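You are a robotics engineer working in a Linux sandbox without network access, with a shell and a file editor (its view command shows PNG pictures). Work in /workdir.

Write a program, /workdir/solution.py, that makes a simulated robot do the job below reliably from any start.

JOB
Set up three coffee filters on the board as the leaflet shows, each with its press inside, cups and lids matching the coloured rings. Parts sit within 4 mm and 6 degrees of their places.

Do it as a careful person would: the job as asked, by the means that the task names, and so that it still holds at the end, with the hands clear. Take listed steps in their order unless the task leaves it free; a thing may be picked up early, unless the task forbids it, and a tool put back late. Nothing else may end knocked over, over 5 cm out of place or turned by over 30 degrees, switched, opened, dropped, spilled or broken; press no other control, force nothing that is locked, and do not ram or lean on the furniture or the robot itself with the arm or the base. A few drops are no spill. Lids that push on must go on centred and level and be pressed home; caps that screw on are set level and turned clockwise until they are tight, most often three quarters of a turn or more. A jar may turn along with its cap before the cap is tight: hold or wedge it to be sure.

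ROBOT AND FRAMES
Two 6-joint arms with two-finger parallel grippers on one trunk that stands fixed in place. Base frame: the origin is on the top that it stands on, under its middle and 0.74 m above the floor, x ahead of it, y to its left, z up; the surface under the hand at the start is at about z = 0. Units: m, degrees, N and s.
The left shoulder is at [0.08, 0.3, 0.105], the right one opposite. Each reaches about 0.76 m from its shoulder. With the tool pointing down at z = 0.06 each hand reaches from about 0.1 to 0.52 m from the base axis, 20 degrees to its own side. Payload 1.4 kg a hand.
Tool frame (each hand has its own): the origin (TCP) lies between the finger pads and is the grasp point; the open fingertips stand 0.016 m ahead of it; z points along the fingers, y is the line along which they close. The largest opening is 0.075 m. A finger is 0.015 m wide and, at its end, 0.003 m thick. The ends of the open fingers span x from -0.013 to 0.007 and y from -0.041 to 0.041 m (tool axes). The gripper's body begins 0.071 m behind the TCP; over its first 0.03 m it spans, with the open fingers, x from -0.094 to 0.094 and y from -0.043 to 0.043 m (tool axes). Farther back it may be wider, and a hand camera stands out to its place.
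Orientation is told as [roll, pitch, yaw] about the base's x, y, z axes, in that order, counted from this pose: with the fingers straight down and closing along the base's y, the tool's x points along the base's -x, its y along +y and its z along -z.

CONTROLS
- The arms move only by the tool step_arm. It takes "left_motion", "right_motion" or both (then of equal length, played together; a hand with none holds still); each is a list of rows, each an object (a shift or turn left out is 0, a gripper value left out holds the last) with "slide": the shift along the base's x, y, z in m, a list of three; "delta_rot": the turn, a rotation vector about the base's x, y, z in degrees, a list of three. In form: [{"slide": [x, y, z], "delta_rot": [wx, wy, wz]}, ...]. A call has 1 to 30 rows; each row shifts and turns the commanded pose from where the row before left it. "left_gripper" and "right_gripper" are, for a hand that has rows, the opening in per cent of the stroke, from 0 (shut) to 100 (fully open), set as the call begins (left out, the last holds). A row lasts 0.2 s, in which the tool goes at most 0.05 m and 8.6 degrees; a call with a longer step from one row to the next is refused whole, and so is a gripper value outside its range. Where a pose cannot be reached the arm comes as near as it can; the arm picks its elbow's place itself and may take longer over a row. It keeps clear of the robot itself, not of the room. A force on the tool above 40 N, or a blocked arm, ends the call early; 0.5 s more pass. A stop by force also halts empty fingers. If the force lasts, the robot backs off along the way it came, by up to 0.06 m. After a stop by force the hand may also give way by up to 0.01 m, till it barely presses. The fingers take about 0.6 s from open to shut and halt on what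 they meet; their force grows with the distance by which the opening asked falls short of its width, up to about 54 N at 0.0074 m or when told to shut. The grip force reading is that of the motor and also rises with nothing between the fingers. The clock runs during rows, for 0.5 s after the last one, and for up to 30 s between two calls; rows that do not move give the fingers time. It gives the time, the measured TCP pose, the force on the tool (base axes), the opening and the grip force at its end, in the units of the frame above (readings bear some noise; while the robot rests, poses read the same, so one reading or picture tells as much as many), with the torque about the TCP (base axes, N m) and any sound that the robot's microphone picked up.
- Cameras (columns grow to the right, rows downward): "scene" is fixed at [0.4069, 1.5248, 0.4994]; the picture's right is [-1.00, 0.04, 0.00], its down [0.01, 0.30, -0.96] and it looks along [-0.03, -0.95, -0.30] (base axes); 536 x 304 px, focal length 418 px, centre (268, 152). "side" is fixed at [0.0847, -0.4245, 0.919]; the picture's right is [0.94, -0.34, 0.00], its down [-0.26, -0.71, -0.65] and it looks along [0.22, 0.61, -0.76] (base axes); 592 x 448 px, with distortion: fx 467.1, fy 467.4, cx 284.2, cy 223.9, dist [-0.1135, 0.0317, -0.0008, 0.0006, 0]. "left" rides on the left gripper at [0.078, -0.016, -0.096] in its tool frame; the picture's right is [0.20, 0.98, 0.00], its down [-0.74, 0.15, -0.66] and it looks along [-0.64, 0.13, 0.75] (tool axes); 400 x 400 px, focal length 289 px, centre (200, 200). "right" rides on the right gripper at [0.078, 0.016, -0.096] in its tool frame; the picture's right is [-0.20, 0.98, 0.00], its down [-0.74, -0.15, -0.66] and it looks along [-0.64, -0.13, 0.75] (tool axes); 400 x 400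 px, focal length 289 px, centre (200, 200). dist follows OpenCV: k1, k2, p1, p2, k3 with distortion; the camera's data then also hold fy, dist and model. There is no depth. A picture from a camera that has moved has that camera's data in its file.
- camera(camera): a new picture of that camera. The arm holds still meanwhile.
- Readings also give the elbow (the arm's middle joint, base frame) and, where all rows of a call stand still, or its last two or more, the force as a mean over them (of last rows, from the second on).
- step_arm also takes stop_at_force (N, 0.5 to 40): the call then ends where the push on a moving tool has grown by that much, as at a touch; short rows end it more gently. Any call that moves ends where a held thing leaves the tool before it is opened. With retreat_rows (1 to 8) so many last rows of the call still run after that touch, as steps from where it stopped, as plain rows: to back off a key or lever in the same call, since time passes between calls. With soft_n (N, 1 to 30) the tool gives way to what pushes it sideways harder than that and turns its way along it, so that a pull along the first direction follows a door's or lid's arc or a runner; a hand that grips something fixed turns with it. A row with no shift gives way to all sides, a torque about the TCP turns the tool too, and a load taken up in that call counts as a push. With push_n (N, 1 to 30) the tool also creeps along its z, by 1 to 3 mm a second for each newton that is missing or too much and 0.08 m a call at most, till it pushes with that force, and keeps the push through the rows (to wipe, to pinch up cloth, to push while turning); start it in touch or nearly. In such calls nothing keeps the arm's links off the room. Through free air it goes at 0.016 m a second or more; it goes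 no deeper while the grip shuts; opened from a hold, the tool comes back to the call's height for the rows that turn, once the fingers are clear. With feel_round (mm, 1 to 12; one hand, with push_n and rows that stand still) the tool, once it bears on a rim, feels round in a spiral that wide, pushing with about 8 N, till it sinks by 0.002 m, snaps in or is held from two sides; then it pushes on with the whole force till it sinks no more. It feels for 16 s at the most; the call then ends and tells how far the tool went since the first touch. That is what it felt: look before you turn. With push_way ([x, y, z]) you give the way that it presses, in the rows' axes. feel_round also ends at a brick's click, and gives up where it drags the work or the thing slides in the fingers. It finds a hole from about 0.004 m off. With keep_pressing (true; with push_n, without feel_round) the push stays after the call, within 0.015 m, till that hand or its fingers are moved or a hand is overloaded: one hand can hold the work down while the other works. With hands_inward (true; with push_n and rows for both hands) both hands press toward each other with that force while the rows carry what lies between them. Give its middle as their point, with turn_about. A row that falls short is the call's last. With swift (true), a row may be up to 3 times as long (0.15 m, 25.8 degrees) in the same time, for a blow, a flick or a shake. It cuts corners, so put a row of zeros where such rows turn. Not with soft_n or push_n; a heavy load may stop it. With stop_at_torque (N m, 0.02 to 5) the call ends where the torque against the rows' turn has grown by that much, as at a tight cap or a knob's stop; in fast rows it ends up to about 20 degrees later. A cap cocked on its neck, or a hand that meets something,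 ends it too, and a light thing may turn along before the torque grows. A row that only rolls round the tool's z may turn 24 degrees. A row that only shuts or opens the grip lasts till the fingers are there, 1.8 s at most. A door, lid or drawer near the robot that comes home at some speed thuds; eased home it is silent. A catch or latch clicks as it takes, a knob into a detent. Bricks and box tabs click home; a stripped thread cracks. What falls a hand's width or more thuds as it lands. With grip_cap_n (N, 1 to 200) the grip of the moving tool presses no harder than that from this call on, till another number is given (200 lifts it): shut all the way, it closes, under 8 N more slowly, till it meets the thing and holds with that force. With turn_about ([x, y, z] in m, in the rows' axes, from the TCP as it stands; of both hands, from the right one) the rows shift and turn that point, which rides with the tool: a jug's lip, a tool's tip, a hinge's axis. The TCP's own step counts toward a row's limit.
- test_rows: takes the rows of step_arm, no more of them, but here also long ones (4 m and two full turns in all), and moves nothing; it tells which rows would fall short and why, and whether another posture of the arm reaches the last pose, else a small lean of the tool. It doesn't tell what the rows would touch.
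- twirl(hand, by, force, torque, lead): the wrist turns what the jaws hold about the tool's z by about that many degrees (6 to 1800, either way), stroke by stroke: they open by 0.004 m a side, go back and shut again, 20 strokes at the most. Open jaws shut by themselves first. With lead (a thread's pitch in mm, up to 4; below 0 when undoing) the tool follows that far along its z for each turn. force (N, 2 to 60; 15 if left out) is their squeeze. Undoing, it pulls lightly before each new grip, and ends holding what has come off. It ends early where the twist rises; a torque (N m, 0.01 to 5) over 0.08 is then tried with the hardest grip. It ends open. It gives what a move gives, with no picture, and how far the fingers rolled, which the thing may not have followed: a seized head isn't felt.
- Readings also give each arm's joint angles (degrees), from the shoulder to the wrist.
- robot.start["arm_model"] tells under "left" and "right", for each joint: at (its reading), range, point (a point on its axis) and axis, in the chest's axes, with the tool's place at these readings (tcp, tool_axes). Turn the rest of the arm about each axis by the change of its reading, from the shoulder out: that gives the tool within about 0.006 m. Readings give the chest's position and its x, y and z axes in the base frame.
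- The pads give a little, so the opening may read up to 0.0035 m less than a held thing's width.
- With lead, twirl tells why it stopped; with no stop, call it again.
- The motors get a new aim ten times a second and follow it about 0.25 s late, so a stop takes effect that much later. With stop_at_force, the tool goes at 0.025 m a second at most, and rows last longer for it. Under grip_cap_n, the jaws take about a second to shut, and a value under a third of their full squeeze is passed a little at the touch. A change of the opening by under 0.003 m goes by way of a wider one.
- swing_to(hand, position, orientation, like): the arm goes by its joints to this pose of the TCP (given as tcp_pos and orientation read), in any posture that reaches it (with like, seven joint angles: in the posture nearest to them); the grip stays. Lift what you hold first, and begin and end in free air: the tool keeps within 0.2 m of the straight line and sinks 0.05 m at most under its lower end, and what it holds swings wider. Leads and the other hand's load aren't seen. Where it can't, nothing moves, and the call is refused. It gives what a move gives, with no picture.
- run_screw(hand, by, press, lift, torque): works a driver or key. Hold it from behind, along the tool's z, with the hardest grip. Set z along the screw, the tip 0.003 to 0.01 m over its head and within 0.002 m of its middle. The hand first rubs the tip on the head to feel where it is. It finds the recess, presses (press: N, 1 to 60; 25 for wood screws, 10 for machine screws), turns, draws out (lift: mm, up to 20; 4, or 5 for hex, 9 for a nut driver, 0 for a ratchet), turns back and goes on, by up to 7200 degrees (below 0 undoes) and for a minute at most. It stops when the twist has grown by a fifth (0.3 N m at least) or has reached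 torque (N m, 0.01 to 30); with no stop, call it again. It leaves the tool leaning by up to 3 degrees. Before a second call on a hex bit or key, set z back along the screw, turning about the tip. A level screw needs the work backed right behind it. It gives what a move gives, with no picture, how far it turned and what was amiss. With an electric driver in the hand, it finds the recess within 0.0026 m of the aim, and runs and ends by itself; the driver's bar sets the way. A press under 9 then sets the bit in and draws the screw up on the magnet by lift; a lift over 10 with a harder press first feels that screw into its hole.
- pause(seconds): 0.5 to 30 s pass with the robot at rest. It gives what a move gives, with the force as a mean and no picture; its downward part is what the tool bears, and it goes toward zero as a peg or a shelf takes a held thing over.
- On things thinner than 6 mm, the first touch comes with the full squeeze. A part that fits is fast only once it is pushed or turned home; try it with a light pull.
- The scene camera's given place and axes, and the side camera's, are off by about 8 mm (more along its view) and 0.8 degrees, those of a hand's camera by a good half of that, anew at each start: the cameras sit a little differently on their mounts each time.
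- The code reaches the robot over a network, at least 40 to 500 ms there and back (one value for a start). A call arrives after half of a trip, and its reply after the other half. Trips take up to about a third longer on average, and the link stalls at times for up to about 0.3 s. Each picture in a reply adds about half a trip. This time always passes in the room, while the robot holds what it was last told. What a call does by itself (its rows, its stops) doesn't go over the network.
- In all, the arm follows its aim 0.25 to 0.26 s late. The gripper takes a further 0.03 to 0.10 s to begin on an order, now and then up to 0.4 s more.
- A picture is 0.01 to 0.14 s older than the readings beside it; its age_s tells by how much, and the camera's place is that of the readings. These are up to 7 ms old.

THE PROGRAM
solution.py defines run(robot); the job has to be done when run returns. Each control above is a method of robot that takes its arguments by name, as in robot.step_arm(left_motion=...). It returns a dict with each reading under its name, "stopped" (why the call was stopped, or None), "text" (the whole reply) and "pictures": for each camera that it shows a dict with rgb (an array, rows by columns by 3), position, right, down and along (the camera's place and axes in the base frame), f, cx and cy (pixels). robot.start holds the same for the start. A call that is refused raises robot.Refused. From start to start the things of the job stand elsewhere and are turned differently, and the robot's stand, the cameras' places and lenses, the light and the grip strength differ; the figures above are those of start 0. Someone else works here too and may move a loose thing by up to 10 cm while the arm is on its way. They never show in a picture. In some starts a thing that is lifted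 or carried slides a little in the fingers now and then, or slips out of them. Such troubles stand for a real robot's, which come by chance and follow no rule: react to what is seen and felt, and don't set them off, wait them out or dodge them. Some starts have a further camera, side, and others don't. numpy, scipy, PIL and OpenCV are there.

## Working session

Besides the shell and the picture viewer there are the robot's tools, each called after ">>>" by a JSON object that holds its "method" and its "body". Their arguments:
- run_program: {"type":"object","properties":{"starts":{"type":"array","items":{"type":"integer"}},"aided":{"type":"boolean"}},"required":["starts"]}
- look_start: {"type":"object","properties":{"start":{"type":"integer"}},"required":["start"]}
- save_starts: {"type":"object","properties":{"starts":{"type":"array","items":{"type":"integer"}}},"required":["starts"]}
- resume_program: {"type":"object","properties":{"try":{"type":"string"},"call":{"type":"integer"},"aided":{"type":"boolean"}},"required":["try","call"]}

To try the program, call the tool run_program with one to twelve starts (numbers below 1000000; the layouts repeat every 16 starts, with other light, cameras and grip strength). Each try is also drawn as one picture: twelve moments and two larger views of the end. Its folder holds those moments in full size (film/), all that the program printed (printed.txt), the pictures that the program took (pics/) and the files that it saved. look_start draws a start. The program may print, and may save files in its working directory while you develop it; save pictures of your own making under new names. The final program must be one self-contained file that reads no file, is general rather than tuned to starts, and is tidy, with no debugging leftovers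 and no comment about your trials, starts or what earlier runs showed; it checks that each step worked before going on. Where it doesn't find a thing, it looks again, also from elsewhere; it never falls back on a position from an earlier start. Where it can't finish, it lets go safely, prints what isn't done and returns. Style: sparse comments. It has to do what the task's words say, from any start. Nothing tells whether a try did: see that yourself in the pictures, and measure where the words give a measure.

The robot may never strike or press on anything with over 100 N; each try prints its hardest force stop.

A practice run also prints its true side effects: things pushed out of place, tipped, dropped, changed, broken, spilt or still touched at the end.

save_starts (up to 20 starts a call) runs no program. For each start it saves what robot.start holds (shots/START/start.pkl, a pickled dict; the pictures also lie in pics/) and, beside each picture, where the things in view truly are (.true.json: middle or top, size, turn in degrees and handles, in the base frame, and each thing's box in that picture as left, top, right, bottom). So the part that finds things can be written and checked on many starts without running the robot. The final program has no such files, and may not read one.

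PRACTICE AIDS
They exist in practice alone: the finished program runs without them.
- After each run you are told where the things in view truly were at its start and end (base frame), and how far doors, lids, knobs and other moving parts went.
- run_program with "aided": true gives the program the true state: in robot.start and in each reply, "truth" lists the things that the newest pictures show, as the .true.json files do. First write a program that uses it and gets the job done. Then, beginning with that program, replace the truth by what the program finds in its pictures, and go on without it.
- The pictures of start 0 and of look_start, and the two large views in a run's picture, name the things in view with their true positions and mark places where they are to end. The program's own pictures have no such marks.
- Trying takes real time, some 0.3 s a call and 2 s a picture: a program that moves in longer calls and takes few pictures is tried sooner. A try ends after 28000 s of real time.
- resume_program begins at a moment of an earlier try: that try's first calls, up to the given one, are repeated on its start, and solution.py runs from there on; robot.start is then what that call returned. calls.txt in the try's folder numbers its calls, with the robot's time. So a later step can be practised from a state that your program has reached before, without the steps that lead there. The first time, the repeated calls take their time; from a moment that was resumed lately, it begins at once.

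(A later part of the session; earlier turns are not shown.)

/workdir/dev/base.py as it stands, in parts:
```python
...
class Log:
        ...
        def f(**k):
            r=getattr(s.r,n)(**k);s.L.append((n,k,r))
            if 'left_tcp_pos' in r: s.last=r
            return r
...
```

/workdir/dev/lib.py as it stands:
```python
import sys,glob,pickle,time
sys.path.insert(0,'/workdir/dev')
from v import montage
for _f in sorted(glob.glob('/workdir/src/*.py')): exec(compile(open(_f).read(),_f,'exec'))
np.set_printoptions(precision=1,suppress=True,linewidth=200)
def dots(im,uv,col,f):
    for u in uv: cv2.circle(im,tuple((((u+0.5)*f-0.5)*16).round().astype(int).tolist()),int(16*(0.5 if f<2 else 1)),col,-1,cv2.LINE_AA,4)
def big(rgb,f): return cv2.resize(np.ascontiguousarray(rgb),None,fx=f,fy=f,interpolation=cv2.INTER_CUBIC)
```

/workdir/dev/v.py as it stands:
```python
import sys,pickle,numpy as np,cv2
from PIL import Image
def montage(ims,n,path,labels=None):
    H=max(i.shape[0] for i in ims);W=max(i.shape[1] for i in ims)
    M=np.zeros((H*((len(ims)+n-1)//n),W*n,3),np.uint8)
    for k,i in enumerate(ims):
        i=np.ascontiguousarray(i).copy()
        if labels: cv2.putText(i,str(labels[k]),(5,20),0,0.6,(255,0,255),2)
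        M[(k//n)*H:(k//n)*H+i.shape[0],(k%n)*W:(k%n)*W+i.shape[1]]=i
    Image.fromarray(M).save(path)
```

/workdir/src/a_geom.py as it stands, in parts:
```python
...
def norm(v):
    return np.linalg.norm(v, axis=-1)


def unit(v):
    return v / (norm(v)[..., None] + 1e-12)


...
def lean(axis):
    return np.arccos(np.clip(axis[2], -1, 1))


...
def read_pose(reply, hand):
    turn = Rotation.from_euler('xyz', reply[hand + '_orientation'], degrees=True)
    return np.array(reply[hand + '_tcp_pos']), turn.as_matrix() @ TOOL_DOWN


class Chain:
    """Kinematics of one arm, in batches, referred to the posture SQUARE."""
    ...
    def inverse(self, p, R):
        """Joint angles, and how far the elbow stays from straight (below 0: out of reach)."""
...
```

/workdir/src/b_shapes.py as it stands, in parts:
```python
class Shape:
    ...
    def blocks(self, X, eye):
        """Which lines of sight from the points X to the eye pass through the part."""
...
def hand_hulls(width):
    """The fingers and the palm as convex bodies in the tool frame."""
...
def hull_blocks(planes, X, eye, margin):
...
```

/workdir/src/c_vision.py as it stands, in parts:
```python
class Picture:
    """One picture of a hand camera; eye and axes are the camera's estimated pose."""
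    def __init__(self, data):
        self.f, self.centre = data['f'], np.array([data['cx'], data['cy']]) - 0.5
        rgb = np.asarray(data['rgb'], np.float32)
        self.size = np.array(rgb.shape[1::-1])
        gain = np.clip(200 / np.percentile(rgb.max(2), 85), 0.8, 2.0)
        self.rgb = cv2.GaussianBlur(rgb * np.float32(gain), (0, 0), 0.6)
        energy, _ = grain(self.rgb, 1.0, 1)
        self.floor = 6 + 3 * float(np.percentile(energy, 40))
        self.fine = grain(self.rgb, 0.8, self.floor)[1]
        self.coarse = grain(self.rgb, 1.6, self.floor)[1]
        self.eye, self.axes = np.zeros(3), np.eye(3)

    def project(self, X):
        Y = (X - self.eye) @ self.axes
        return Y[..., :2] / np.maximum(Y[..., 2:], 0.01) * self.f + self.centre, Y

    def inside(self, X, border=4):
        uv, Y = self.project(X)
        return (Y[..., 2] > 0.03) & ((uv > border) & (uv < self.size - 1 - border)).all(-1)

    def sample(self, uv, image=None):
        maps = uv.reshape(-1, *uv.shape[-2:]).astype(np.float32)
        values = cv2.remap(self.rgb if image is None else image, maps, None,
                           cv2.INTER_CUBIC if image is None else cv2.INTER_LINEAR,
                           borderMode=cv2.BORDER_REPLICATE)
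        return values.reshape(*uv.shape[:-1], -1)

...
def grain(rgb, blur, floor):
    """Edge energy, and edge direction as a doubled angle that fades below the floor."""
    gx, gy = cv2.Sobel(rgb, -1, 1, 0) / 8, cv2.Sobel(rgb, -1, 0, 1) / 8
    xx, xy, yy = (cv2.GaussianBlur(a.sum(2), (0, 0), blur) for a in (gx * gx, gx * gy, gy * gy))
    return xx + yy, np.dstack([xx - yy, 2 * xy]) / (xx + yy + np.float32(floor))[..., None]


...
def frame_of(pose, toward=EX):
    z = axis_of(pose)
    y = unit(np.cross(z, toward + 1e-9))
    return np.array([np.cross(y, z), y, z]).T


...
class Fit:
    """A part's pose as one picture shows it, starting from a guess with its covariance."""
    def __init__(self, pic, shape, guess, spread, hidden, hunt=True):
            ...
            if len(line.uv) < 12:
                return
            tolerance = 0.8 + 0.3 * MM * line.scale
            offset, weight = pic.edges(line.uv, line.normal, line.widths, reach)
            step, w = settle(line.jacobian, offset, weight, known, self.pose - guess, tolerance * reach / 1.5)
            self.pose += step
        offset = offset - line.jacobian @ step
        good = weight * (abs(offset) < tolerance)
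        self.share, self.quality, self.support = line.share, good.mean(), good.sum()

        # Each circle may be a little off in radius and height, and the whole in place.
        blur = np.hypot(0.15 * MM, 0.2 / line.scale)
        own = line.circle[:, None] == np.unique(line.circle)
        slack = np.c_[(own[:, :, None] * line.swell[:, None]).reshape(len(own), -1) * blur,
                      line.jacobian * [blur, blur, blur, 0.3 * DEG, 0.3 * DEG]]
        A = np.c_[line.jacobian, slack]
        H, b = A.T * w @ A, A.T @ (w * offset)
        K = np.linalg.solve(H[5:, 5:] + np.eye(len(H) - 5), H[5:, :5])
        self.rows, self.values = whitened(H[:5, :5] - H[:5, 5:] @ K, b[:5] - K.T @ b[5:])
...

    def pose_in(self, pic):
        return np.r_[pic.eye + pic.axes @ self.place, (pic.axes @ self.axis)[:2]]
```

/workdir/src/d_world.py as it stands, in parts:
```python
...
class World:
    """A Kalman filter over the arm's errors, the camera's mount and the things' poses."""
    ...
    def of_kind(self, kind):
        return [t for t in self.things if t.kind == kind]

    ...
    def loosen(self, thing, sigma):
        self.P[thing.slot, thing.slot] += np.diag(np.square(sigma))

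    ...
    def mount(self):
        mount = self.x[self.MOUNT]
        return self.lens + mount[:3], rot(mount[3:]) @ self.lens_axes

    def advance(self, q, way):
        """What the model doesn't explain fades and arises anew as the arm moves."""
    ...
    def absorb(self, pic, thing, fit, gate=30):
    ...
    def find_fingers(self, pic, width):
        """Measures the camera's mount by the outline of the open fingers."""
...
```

```bash
cd /workdir; cat > src/e_sight.py <<'EOF'

def circles(pic, shape, blocked):
    """Places on the table where the picture shows the main circle of a shape."""
    (radius, level), pitch, half = shape.main, 1.5 * MM, 300
    along = pic.axes[:, 2]
    middle = pic.eye + unit(along * [1, 1, 0]) * min(0.3, (pic.eye[2] - level) * np.tan(lean(-along)))
    origin = np.r_[middle[:2] - half * pitch, level]
    K = np.array([[pic.f, 0, pic.centre[0]], [0, pic.f, pic.centre[1]], [0, 0, 1]])
    warp = K @ pic.axes.T @ np.c_[EX * pitch, EY * pitch, origin - pic.eye]
    flat, free = (cv2.warpPerspective(image, warp, (2 * half, 2 * half), flags=cv2.INTER_LINEAR | cv2.WARP_INVERSE_MAP)
                  for image in (pic.rgb, np.float32(~blocked)))
    field = grain(flat, 1.0, pic.floor)[1] * cv2.erode(free, np.ones((5, 5)))[..., None]
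    n = int(radius / pitch) + 3
    x, y = np.meshgrid(np.arange(-n, n + 1), np.arange(-n, n + 1))
    band, angle = np.exp(-0.5 * ((np.hypot(x, y) - radius / pitch) / 0.8) ** 2), 2 * np.arctan2(y, x)
    score = sum(cv2.filter2D(field[..., i], -1, np.float32(band * wave(angle) / band.sum()))
                for i, wave in enumerate((np.cos, np.sin)))
    rows, cols = np.nonzero((score >= cv2.dilate(score, np.ones((9, 9)))) & (score > 0.4))
    order = np.argsort(-score[rows, cols])[:14]
    return [np.r_[origin[:2] + pitch * np.array([cols[i], rows[i]]), 0] for i in order]


def tint(pic, shape, pose, hidden, radius, level):
    """Hue, saturation and brightness round a circle of a part; the table counts as grey."""
    a = np.linspace(0, 2 * np.pi, 32, endpoint=False)
    R, ring = frame_of(pose), np.c_[radius * np.cos(a), radius * np.sin(a), np.full(32, level)] * MM
    X = pose[:3] + ring @ R.T
    X = X[pic.inside(X) & ~shape.blocks(ring, (pic.eye - pose[:3]) @ R) & ~hidden(X)]
    if len(X) < 4:
        return None
    rgb = np.median(pic.sample(pic.project(X)[0]), 0) / pic.table
    hue, saturation, value = cv2.cvtColor(np.float32(rgb)[None, None], cv2.COLOR_RGB2HSV)[0, 0]
    return (hue + 60) % 360 - 60, saturation, value


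def identify(pic, kind, pose, hidden):
    """The colour of what has been fitted: '' if it has none, None if it isn't of that kind."""
    def at(*circle):
        return tint(pic, SHAPES[kind], pose, hidden, *circle)

    body = at(*{'ring': (32.8, 31), 'glass': (14, 22), 'cup': (34, 9), 'press': (16, 3), 'lid': (20, 12.5)}[kind])
    if body is None:
        return None
    hue, saturation, value = body
    if kind in ('glass', 'press'):
        return '' if saturation < 0.4 and value > 0.5 else None
    dark = at(*{'ring': (43, 31), 'cup': (12, 58), 'lid': (3, 28.2)}[kind])
    if saturation < 0.3 or hue > 200 or dark is None or dark[2] > 0.9:
        return None
    return COLOURS[int(np.searchsorted([22, 85], hue))]


class Sight:
    """Keeps the world up to date from pictures."""

    def __init__(self, world):
        self.world, self.held, self.grip = world, None, None
        self.pic, self.hulls, self.seen = None, [], {}

    def board(self):
        """The middle of the board's foot and its axes; y points away from the robot."""
        rings = [self.world.place(t) for t in self.world.of_kind('ring') if t.found]
        if len(rings) < 3:
            return None
        middle = np.mean(rings, 0)
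        along = unit(max((a - b for a in rings for b in rings), key=norm) * [1, 1, 0])
        along *= np.sign(np.cross(UP, along) @ (middle - self.world.chain.foot))
        return middle, np.array([along, np.cross(UP, along), UP]).T

    def hand_blocks(self, X):
        lens, lens_axes = self.world.mount()
        local = (X - self.pic.eye) @ self.pic.axes @ lens_axes.T + lens
        return np.any([hull_blocks(planes, local, lens, 1.0 * MM) for planes in self.hulls], 0)

    def hider(self, skip=None):
        """A test for points that the hand, the board or another thing hides."""
        def hidden(X):
            eye, out = self.pic.eye, self.hand_blocks(X)
            toward = unit(X.mean(0) - eye)
            for thing in self.world.things:
                pose = self.world.pose(thing)
                if thing.found and thing is not skip and norm(np.cross(pose[:3] + 0.03 * UP - eye, toward)) < 0.1:
                    R = frame_of(pose)
                    out |= thing.shape.blocks((X - pose[:3]) @ R, (eye - pose[:3]) @ R)
            board = self.board()
            if board and not (skip and skip.kind == 'ring'):
                planes = np.c_[np.r_[np.eye(3), -np.eye(3)], -np.r_[BOARD, BOARD]]
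                out |= hull_blocks(planes, (X - board[0]) @ board[1], (eye - board[0]) @ board[1], 0)
            return out
        return hidden

    def take(self, data, q, way, width):
        self.pic, self.hulls, self.seen = Picture(data), hand_hulls(width), {}
        self.world.advance(q, way)
        self.world.aim(self.pic)

    def fit(self, thing, slack):
        spread = self.world.spread(self.pic, thing) + np.diag(np.square(slack))
        return Fit(self.pic, thing.shape, self.world.pose(thing), spread, self.hider(thing))

    def track(self):
        """Measures every known thing in view, and counts a miss for each that is gone."""
        world, pic = self.world, self.pic
        ahead = [t for t in world.things if t.found and t is not self.held
                 and pic.inside(world.place(t) + t.shape.main[1] * UP, -60) and norm(world.place(t) - pic.eye) < 0.7]
        doubtful = {}
        for thing in sorted(ahead, key=lambda t: (t.colour is None, norm(world.place(t) - pic.eye))):
            fit = self.fit(thing, [1.2 * MM, 1.2 * MM, 0.5 * MM, 0.3 * DEG, 0.3 * DEG])
            self.log.append((thing, fit))
            if fit.sound():
                (self.seen if world.absorb(pic, thing, fit) else doubtful)[thing] = fit
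            elif fit.share > 0.7 and fit.quality < 0.3:
                thing.misses += 1
        for thing, fit in doubtful.items():
            if fit.quality > 0.7:
                world.loosen(thing, [3 * MM, 3 * MM, 0, 0, 0])
                if world.absorb(pic, thing, fit):
                    self.seen[thing] = fit
        for thing in self.seen:
            thing.hits, thing.misses = thing.hits + 1, 0

    def sightings(self, kinds):
        """Unexplained parts on the table in the picture, the best first."""
        pic, hidden, found = self.pic, self.hider(), []
        uv = np.stack(np.meshgrid(*(np.arange(2, n, 4) for n in pic.size)), -1)
        rays = np.dstack([(uv - pic.centre) / pic.f, np.ones(uv.shape[:2])]).reshape(-1, 3)
        blocked = self.hand_blocks(pic.eye + rays @ pic.axes.T).reshape(uv.shape[:2]).repeat(4, 0).repeat(4, 1)
        for kind in kinds:
            for place in circles(pic, SHAPES[kind], blocked):
                if not self.plausible(kind, place):
                    continue
                sight = place - pic.eye
                spread = block_diag((2 * MM) ** 2 * np.eye(3) + 0.02 ** 2 * np.outer(sight, sight), np.eye(2) * (3 * DEG) ** 2)
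                fit = Fit(pic, SHAPES[kind], np.r_[place, 0, 0], spread, hidden)
                if fit.sound() and fit.share > 0.6:
                    colour = identify(pic, kind, fit.pose, hidden)
                    self.log.append(((kind, colour), fit))
                    if colour is not None:
                        found.append((kind, colour or None, place, fit))
        return sorted(found, key=lambda f: (f[0] == 'press', -f[3].quality * f[3].support ** 0.3))

    def plausible(self, kind, place):
        """Parts stand within reach, off the leaflet and apart from what has just been seen."""
        board, pic = self.board(), self.pic
        if norm(place - self.world.chain.foot) > 0.8 or norm(place) < 0.06 or norm(place - pic.eye) > 0.75:
            return False
        if board and kind != 'ring' and (place - board[0]) @ board[1][:, 1] > 0.16:
            return False
        return all(norm(place - self.world.place(t)) > 0.045 for t in self.seen)

    def discover(self, kinds):
        """Gives each unexplained part in view to the thing that it most likely is."""
        world = self.world
        for kind, colour, place, fit in self.sightings(kinds):
            place = fit.pose_in(self.pic)[:3]
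            place = (place - (place - self.pic.eye) * place[2] / (place - self.pic.eye)[2]) * [1, 1, 0]
            open_slots = [t for t in world.of_kind(kind) if t.colour == colour and t not in self.seen
                          and t is not self.held and t.base is None and (not t.found or t.misses)]
            if not open_slots or not self.plausible(kind, place):
                continue
            thing = min(open_slots, key=lambda t: norm(world.place(t) - place) if t.found else 0.12)
            before = world.x.copy(), world.P.copy(), thing.found, thing.misses
            world.put(thing, np.r_[place, 0, 0], world.STANDING * [5, 5, 1, 1, 1])
            if world.absorb(self.pic, thing, fit, 20):
                thing.hits, self.seen[thing] = 1, fit
            else:
                world.x, world.P, thing.found, thing.misses = before
                world.aim(self.pic)

EOF
python - <<'EOF'
s=open('/workdir/src/c_vision.py').read()
s=s.replace("        self.eye, self.axes = np.zeros(3), np.eye(3)\n","""        high, low = self.rgb.max(2), self.rgb.min(2)
        self.table = np.median(self.rgb[(high >= 0.7 * np.percentile(high, 85)) & (low >= 0.55 * high)], 0)
        self.eye, self.axes = np.zeros(3), np.eye(3)
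""")
s=s.replace("    def pose_in(self, pic):","""    def sound(self):
        return self.quality > 0.55 and self.support > 20

    def pose_in(self, pic):""")
s=s.replace("        self.share, self.quality, self.support = line.share, good.mean(), good.sum()\n","        self.share, self.quality, self.support = line.share, good.mean(), good.sum()\n        self.dbg = line, offset, weight, good\n")
open('/workdir/src/c_vision.py','w').write(s)
s=open('/workdir/src/e_sight.py').read()
s=s.replace("self.pic, self.hulls, self.seen = Picture(data), hand_hulls(width), {}\n","self.pic, self.hulls, self.seen = Picture(data), hand_hulls(width), {}\n        self.log = []\n")
open('/workdir/src/e_sight.py','w').write(s)
EOF
cat >> dev/lib.py <<'EOF'
def true_things(truth):
    out=[]
    for t in truth:
        n=t['name'].split();c=np.array(t['centre']);k=n[-1]
        if k in SHAPES: out.append((k,n[0] if n[0] in COLOURS else None,np.array([c[0],c[1],t['foot_top_z'][0]])))
        if k=='board':
            u=np.array([np.cos(np.radians(t['yaw'])),np.sin(np.radians(t['yaw'])),0])
            out+=[('ring',None,np.r_[c[:2],0]+u*0.105*i) for i in(-1,0,1)]
    return out
def overlay(rgb,log,seen,f=1):
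    im=big(rgb,f)
    for t,fit in log:
        if not hasattr(fit,'dbg'): continue
        line,o,w,g=fit.dbg;used=any(fit is x for x in seen.values())
        dots(im,line.uv[g>0.3],(0,0,255) if used else (0,255,255),f);dots(im,line.uv[g<=0.3],(255,0,255),f)
        u=(line.uv.mean(0)*f).astype(int);cv2.putText(im,'%s %.2f'%((t.kind[0] if isinstance(t,Thing) else t[0][0].upper()+str(t[1])[:1]),fit.quality),(int(u[0])-15,int(line.uv[:,1].max()*f)+10),0,0.35*f**.5,(0,0,0) if used else (255,0,0),1,cv2.LINE_AA)
    return im
EOF
cat > dev/t9.py <<'EOF'
exec(open('/workdir/dev/lib.py').read())
def go(path,h,idx,disc,f=1):
    L=pickle.load(open(path,'rb'));st=L[0][2];ch=Chain(st,h);W=World(ch,h);S=Sight(W);print(W.find_fingers(Picture(st['pictures'][h]),st[h+'_gripper_width']));ims=[];last=st;T=true_things(st['truth']);qp=None;way=np.zeros(6)
    for i,(n,k,r) in enumerate(L):
        if 'left_tcp_pos' in r:
            last=r;q=ch.inverse(*read_pose(last,h))[0]
            if qp is not None: way=np.where(abs(q-qp)>0.5*DEG,np.sign(q-qp),way)
            qp=q
        if n=='camera' and h in r['pictures'] and i in idx:
            t0=time.time();S.take(r['pictures'][h],q,way,last[h+'_gripper_width']);S.track()
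            if i<disc: S.discover(list(SHAPES))
            ims.append(overlay(r['pictures'][h]['rgb'],S.log,S.seen,f));print(i,len(S.seen),sum(t.found for t in W.things),'%.1fs'%(time.time()-t0),end=' | ')
    print();E=[]
    for t in W.things:
        e=min([W.place(t)-p for k,c,p in T if k==t.kind and (c is None or c==t.colour)],key=norm);E.append('%s%s:%s'%(t.kind[0],t.hits,(e[:2]*1000).round().astype(int) if t.found else None))
    print(' '.join(E));print('off',W.x[:6]/DEG,'stand',W.x[6:9]/MM,W.x[9:12]/DEG,'sag',W.x[18:24]/DEG,'play',(W.x[24:30]/DEG).round(2).tolist())
    return ims
if __name__=='__main__':
    ims=[]
    for s,h in((1,'left'),(5,'right'),(8,'left'),(11,'right')): ims+=go(f'runs/005_start{s}/log.pkl',h,range(99),99)[:6]
    montage(ims[:12],4,'view/a.png');montage(ims[12:],4,'view/b.png')
EOF
python dev/t9.py
```

```text
True
10 6 6 3.3s | 12 6 7 2.7s | 14 8 11 3.2s | 16 9 15 3.9s | 18 4 15 2.5s | 20 4 15 2.6s | 22 10 15 3.4s | 24 6 15 3.1s | 
r5:[-3  1] r3:[-3  0] r4:[-3 -1] g2:[-4  2] g6:[-3  2] g3:[-3 -1] c3:[-4 -1] c5:[-3  2] c3:[-3 -1] p3:[-4  0] p4:[-3  1] p2:[-4  0] l3:[-4 -1] l2:[-4 -1] l5:[-4  2]
off [-0.1  0.5  0.7  0.3 -0.   0.2] stand [ 0.  -0.   0.6] [ 0.  -1.2  0.1] sag [0.  0.2 0.  0.1 0.2 0. ] play [-0.08, 0.01, 0.02, -0.03, -0.04, 0.02]
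True
10 5 5 3.4s | 12 9 9 2.8s | 14 8 11 2.6s | 16 7 15 3.3s | 18 3 15 2.5s | 20 2 15 2.3s | 22 10 15 2.7s | 24 7 15 2.7s | 
r2:[4 4] r5:[5 4] r5:[6 4] g6:[8 6] g3:[3 5] g3:[3 1] c4:[9 3] c3:[1 3] c3:[10  6] p3:[6 2] p2:[7 3] p2:[5 2] l3:[7 3] l4:[8 4] l3:[3 3]
off [ 0.5  0.3 -0.4 -0.7 -0.6 -1. ] stand [-0.  -0.   0.9] [-0.1 -0.5  0. ] sag [ 0.   0.  -0.  -0.2  0.1  0. ] play [-0.11, -0.01, 0.01, -0.0, -0.03, -0.02]
True
10 8 8 3.4s | 12 8 10 3.1s | 14 5 11 3.0s | 16 6 15 3.3s | 18 3 15 2.6s | 20 2 15 2.3s | 22 7 15 3.0s | 24 7 15 3.4s | 
r4:[ 1 -1] r4:[ 1 -1] r3:[ 1 -1] g6:[1 0] g3:[1 1] g2:[ 0 -2] c3:[ 0 -1] c3:[1 1] c3:[ 0 -1] p2:[ 0 -1] p2:[-1 -1] p3:[1 0] l3:[ 0 -1] l3:[ 0 -1] l2:[0 0]
off [-0.2  0.4  0.2 -0.4 -0.4  0.7] stand [-0.  -0.  -0.8] [ 0.2 -1.   0. ] sag [ 0.   0.3 -0.   0.1  0.9  0.1] play [-0.11, -0.02, -0.0, -0.03, -0.05, -0.0]
True
10 9 9 3.9s | 12 8 10 2.9s | 14 8 11 2.2s | 16 7 14 3.1s | 18 4 15 2.5s | 20 3 15 2.6s | 22 7 15 3.4s | 24 7 15 2.9s | Traceback (most recent call last):
  File "/workdir/dev/t9.py", line 20, in <module>
    for s,h in((1,'left'),(5,'right'),(8,'left'),(11,'right')): ims+=go(f'runs/005_start{s}/log.pkl',h,range(99),99)[:6]
                                                                     ~~^^^^^^^^^^^^^^^^^^^^^^^^^^^^^^^^^^^^^^^^^^^^^
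  File "/workdir/dev/t9.py", line 15, in go
    e=min([W.place(t)-p for k,c,p in T if k==t.kind and (c is None or c==t.colour)],key=norm);E.append('%s%s:%s'%(t.kind[0],t.hits,(e[:2]*1000).round().astype(int) if t.found else None))
ValueError: min() iterable argument is empty
```

View /workdir/view/b.png

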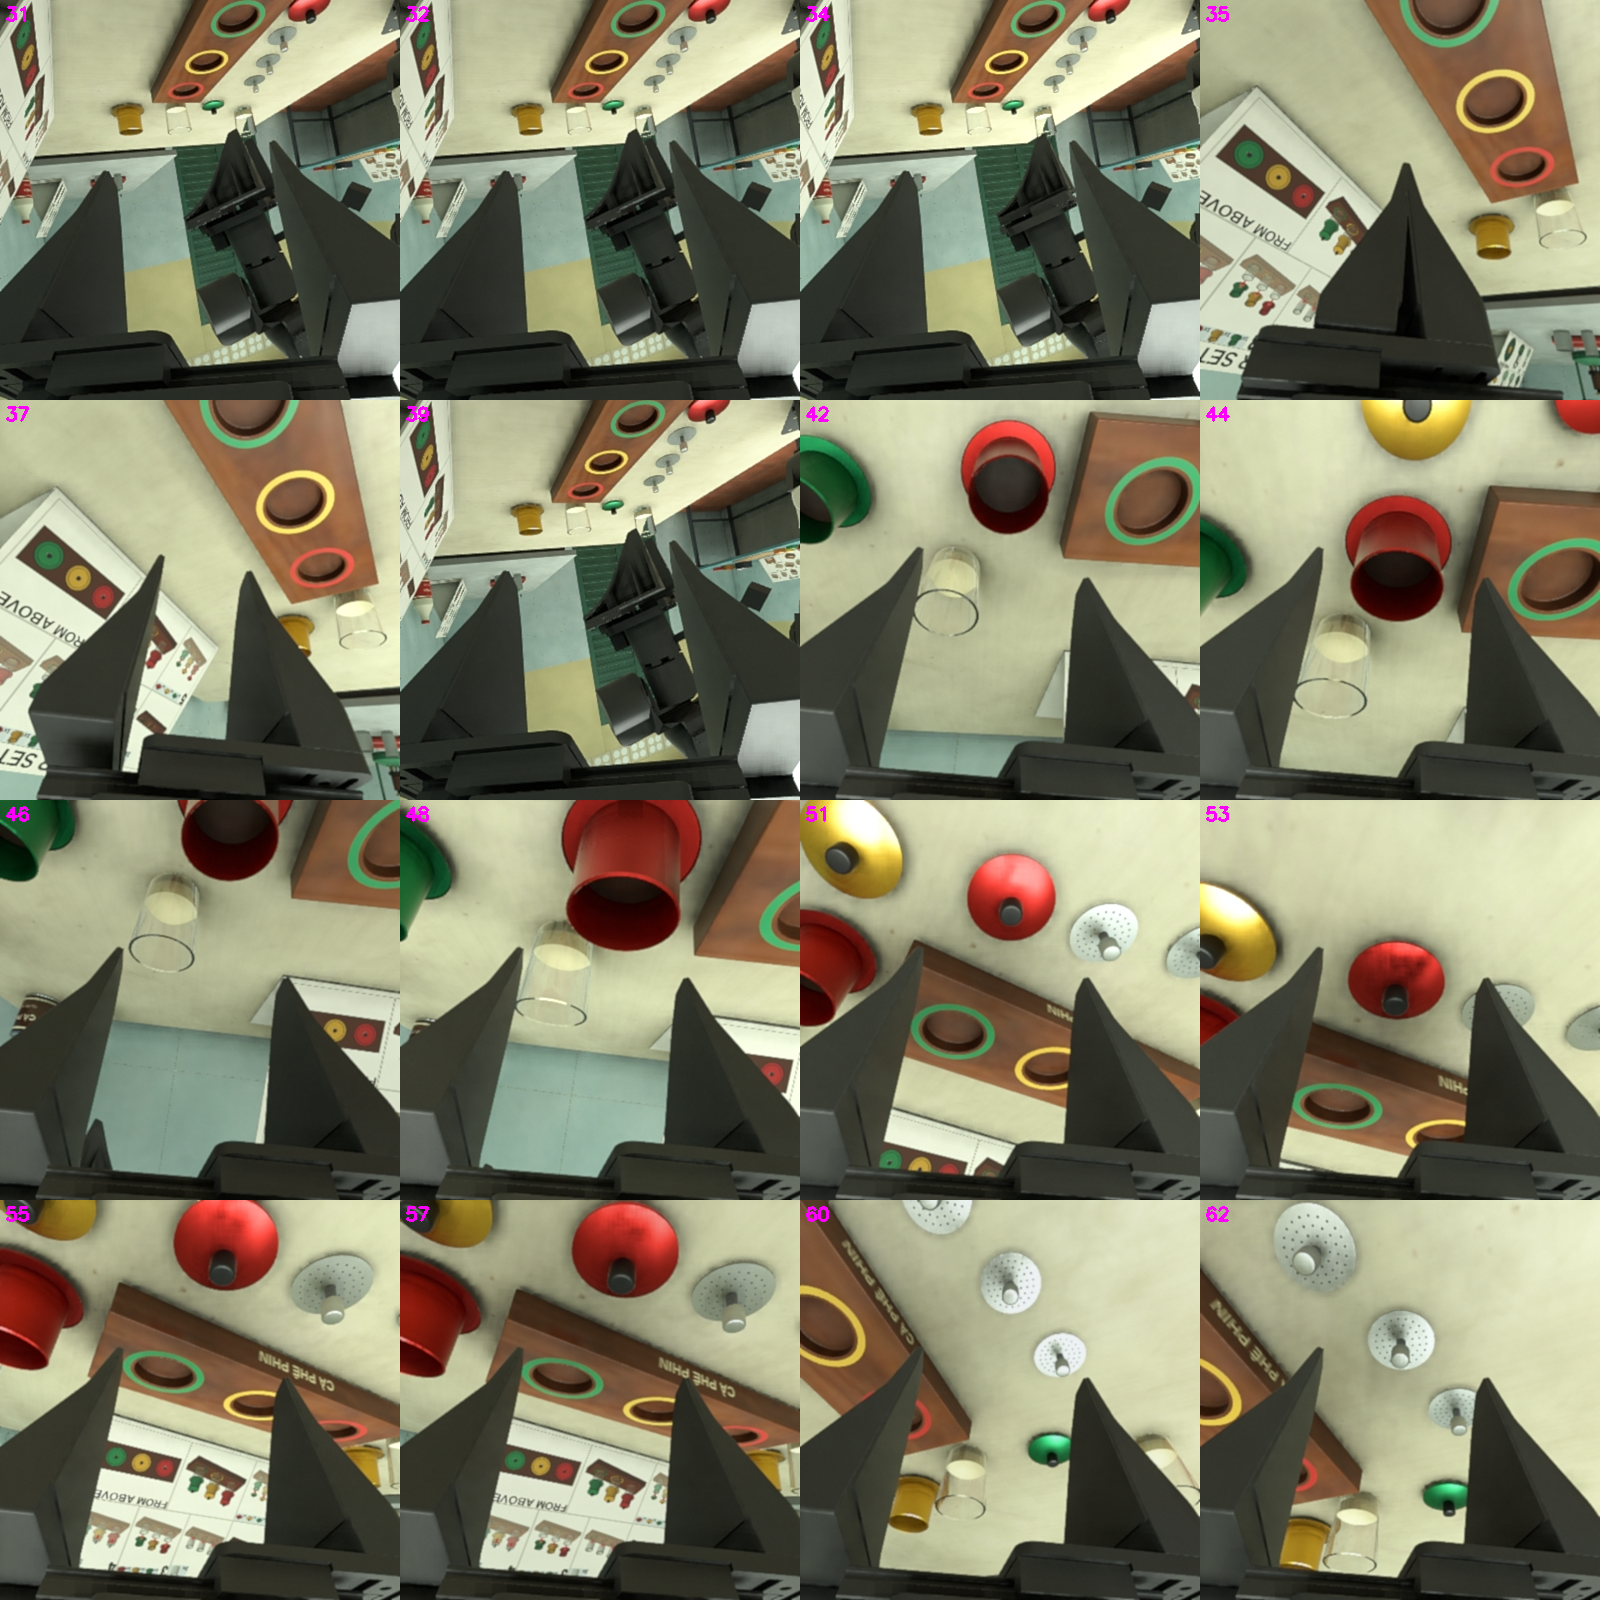

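```bash
cd /workdir; sed -i 's/and (c is None or c==t.colour)\],key=norm)/and (c is None or c==t.colour)]+[np.ones(3)],key=norm)/' dev/t9.py; cat > dev/t10.py <<'EOF'
exec(open('/workdir/dev/t9.py').read().split("if __name__")[0])
import cProfile,pstats
pr=cProfile.Profile();pr.enable()
ims=go('runs/005_start11/log.pkl','right',range(99),99)
pr.disable();pstats.Stats(pr).sort_stats('cumtime').print_stats(18)
ims2=go('runs/004_start0/log.pkl','left',range(69),20)
montage(ims[:4]+ims2[-12:][:8],4,'view/a.png')
EOF
python dev/t10.py | grep -v '^$' | cut -c1-400 | sed 's/.workdir.//; s/usr.*packages//'
```

```text
True
10 9 9 4.3s | 12 8 10 2.8s | 14 8 11 2.5s | 16 7 14 3.7s | 18 4 15 2.3s | 20 3 15 2.0s | 22 7 15 3.2s | 24 7 15 3.4s | 
r3:[1000 1000] r4:[1000 1000] r6:[1000 1000] g6:[-7 -4] g3:[-7 -1] g2:[-9  0] c4:[-8 -4] c3:[-7  0] c5:[-7 -5] p2:[-8 -2] p3:[-8 -2] p4:[-9 -1] l3:[-8 -3] l2:[-7 -4] l3:[-8 -1]
off [-0.1  0.4  0.2  2.1  0.4 -0.9] stand [ 0.  -0.   0.5] [-0.1 -0.6 -0. ] sag [ 0.   0.3  0.   0.  -0.   0. ] play [-0.14, -0.01, 0.02, 0.01, 0.0, -0.02]
         3533607 function calls (3517843 primitive calls) in 24.424 seconds
   Ordered by: cumulative time
   List reduced from 414 to 18 due to restriction <18>
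   ncalls  tottime  percall  cumtime  percall filename:lineno(function)
        1    0.004    0.004   24.424   24.424 <string>:2(go)
        8    0.001    0.000   20.216    2.527 src/e_sight.py:152(discover)
        8    0.017    0.002   19.973    2.497 src/e_sight.py:123(sightings)
       40    0.269    0.007   11.906    0.298 src/e_sight.py:2(circles)
      257    0.076    0.000    9.224    0.036 src/c_vision.py:146(__init__)
      524    0.033    0.000    8.930    0.017 {built-in method builtins.sum}
      120    0.010    0.000    8.663    0.072 src/e_sight.py:16(<genexpr>)
       80    8.650    0.108    8.650    0.108 {filter2D}
     1136    0.283    0.000    7.238    0.006 src/c_vision.py:88(__init__)
     1220    0.201    0.000    3.635    0.003 src/e_sight.py:77(hidden)
        8    0.002    0.000    2.891    0.361 src/e_sight.py:102(track)
       67    0.902    0.013    2.826    0.042 src/c_vision.py:67(grain)
    81260    2.439    0.000    2.439    0.000 {method 'reduce' of 'numpy.ufunc' objects}
       71    0.003    0.000    2.299    0.032 src/e_sight.py:98(fit)
     1136    0.335    0.000    2.189    0.002 src/b_shapes.py:17(outline)
      268    0.004    0.000    1.669    0.006 src/c_vision.py:70(<genexpr>)
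     8935    0.019    0.000    1.572    0.000 {method 'sum' of 'numpy.ndarray' objects}
True
3 6 6 3.9s | 5 6 8 3.3s | 7 3 8 2.4s | 9 3 9 3.1s | 11 4 11 2.4s | 13 4 12 2.3s | 15 6 14 2.3s | 17 7 14 2.3s | 20 1 14 0.3s | 22 8 14 0.5s | 24 7 14 0.5s | 26 6 14 0.4s | 35 5 14 0.3s | 37 4 14 0.3s | 42 3 14 0.2s | 44 3 14 0.3s | 46 3 14 0.2s | 48 2 14 0.2s | 51 5 14 0.4s | 53 4 14 0.3s | 55 7 14 0.6s | 57 6 14 0.6s | 60 7 14 0.5s | 62 5 14 0.3s | 64 6 14 0.4s | 66 6 14 0.3s | 
r15:[4 3] r18:[5 2] r18:[5 0] g12:[3 5] g2:[ -69 -168] g6:[0 5] c13:[ 6 -1] c10:[4 7] c7:[ 7 -3] p1:[  10 -321] p2:[ -97 -144] p9:[3 0] l6:[ 3 -1] l0:None l8:[1 5]
off [-1.1  0.2 -0.2 -0.8 -1.5  1.6] stand [-0.  -0.   1.4] [ 0.1 -0.6  0.2] sag [ 0.   0.5  0.7  1.   0.5 -0.1] play [-0.07, -0.05, 0.03, -0.05, -0.03, 0.02]
```

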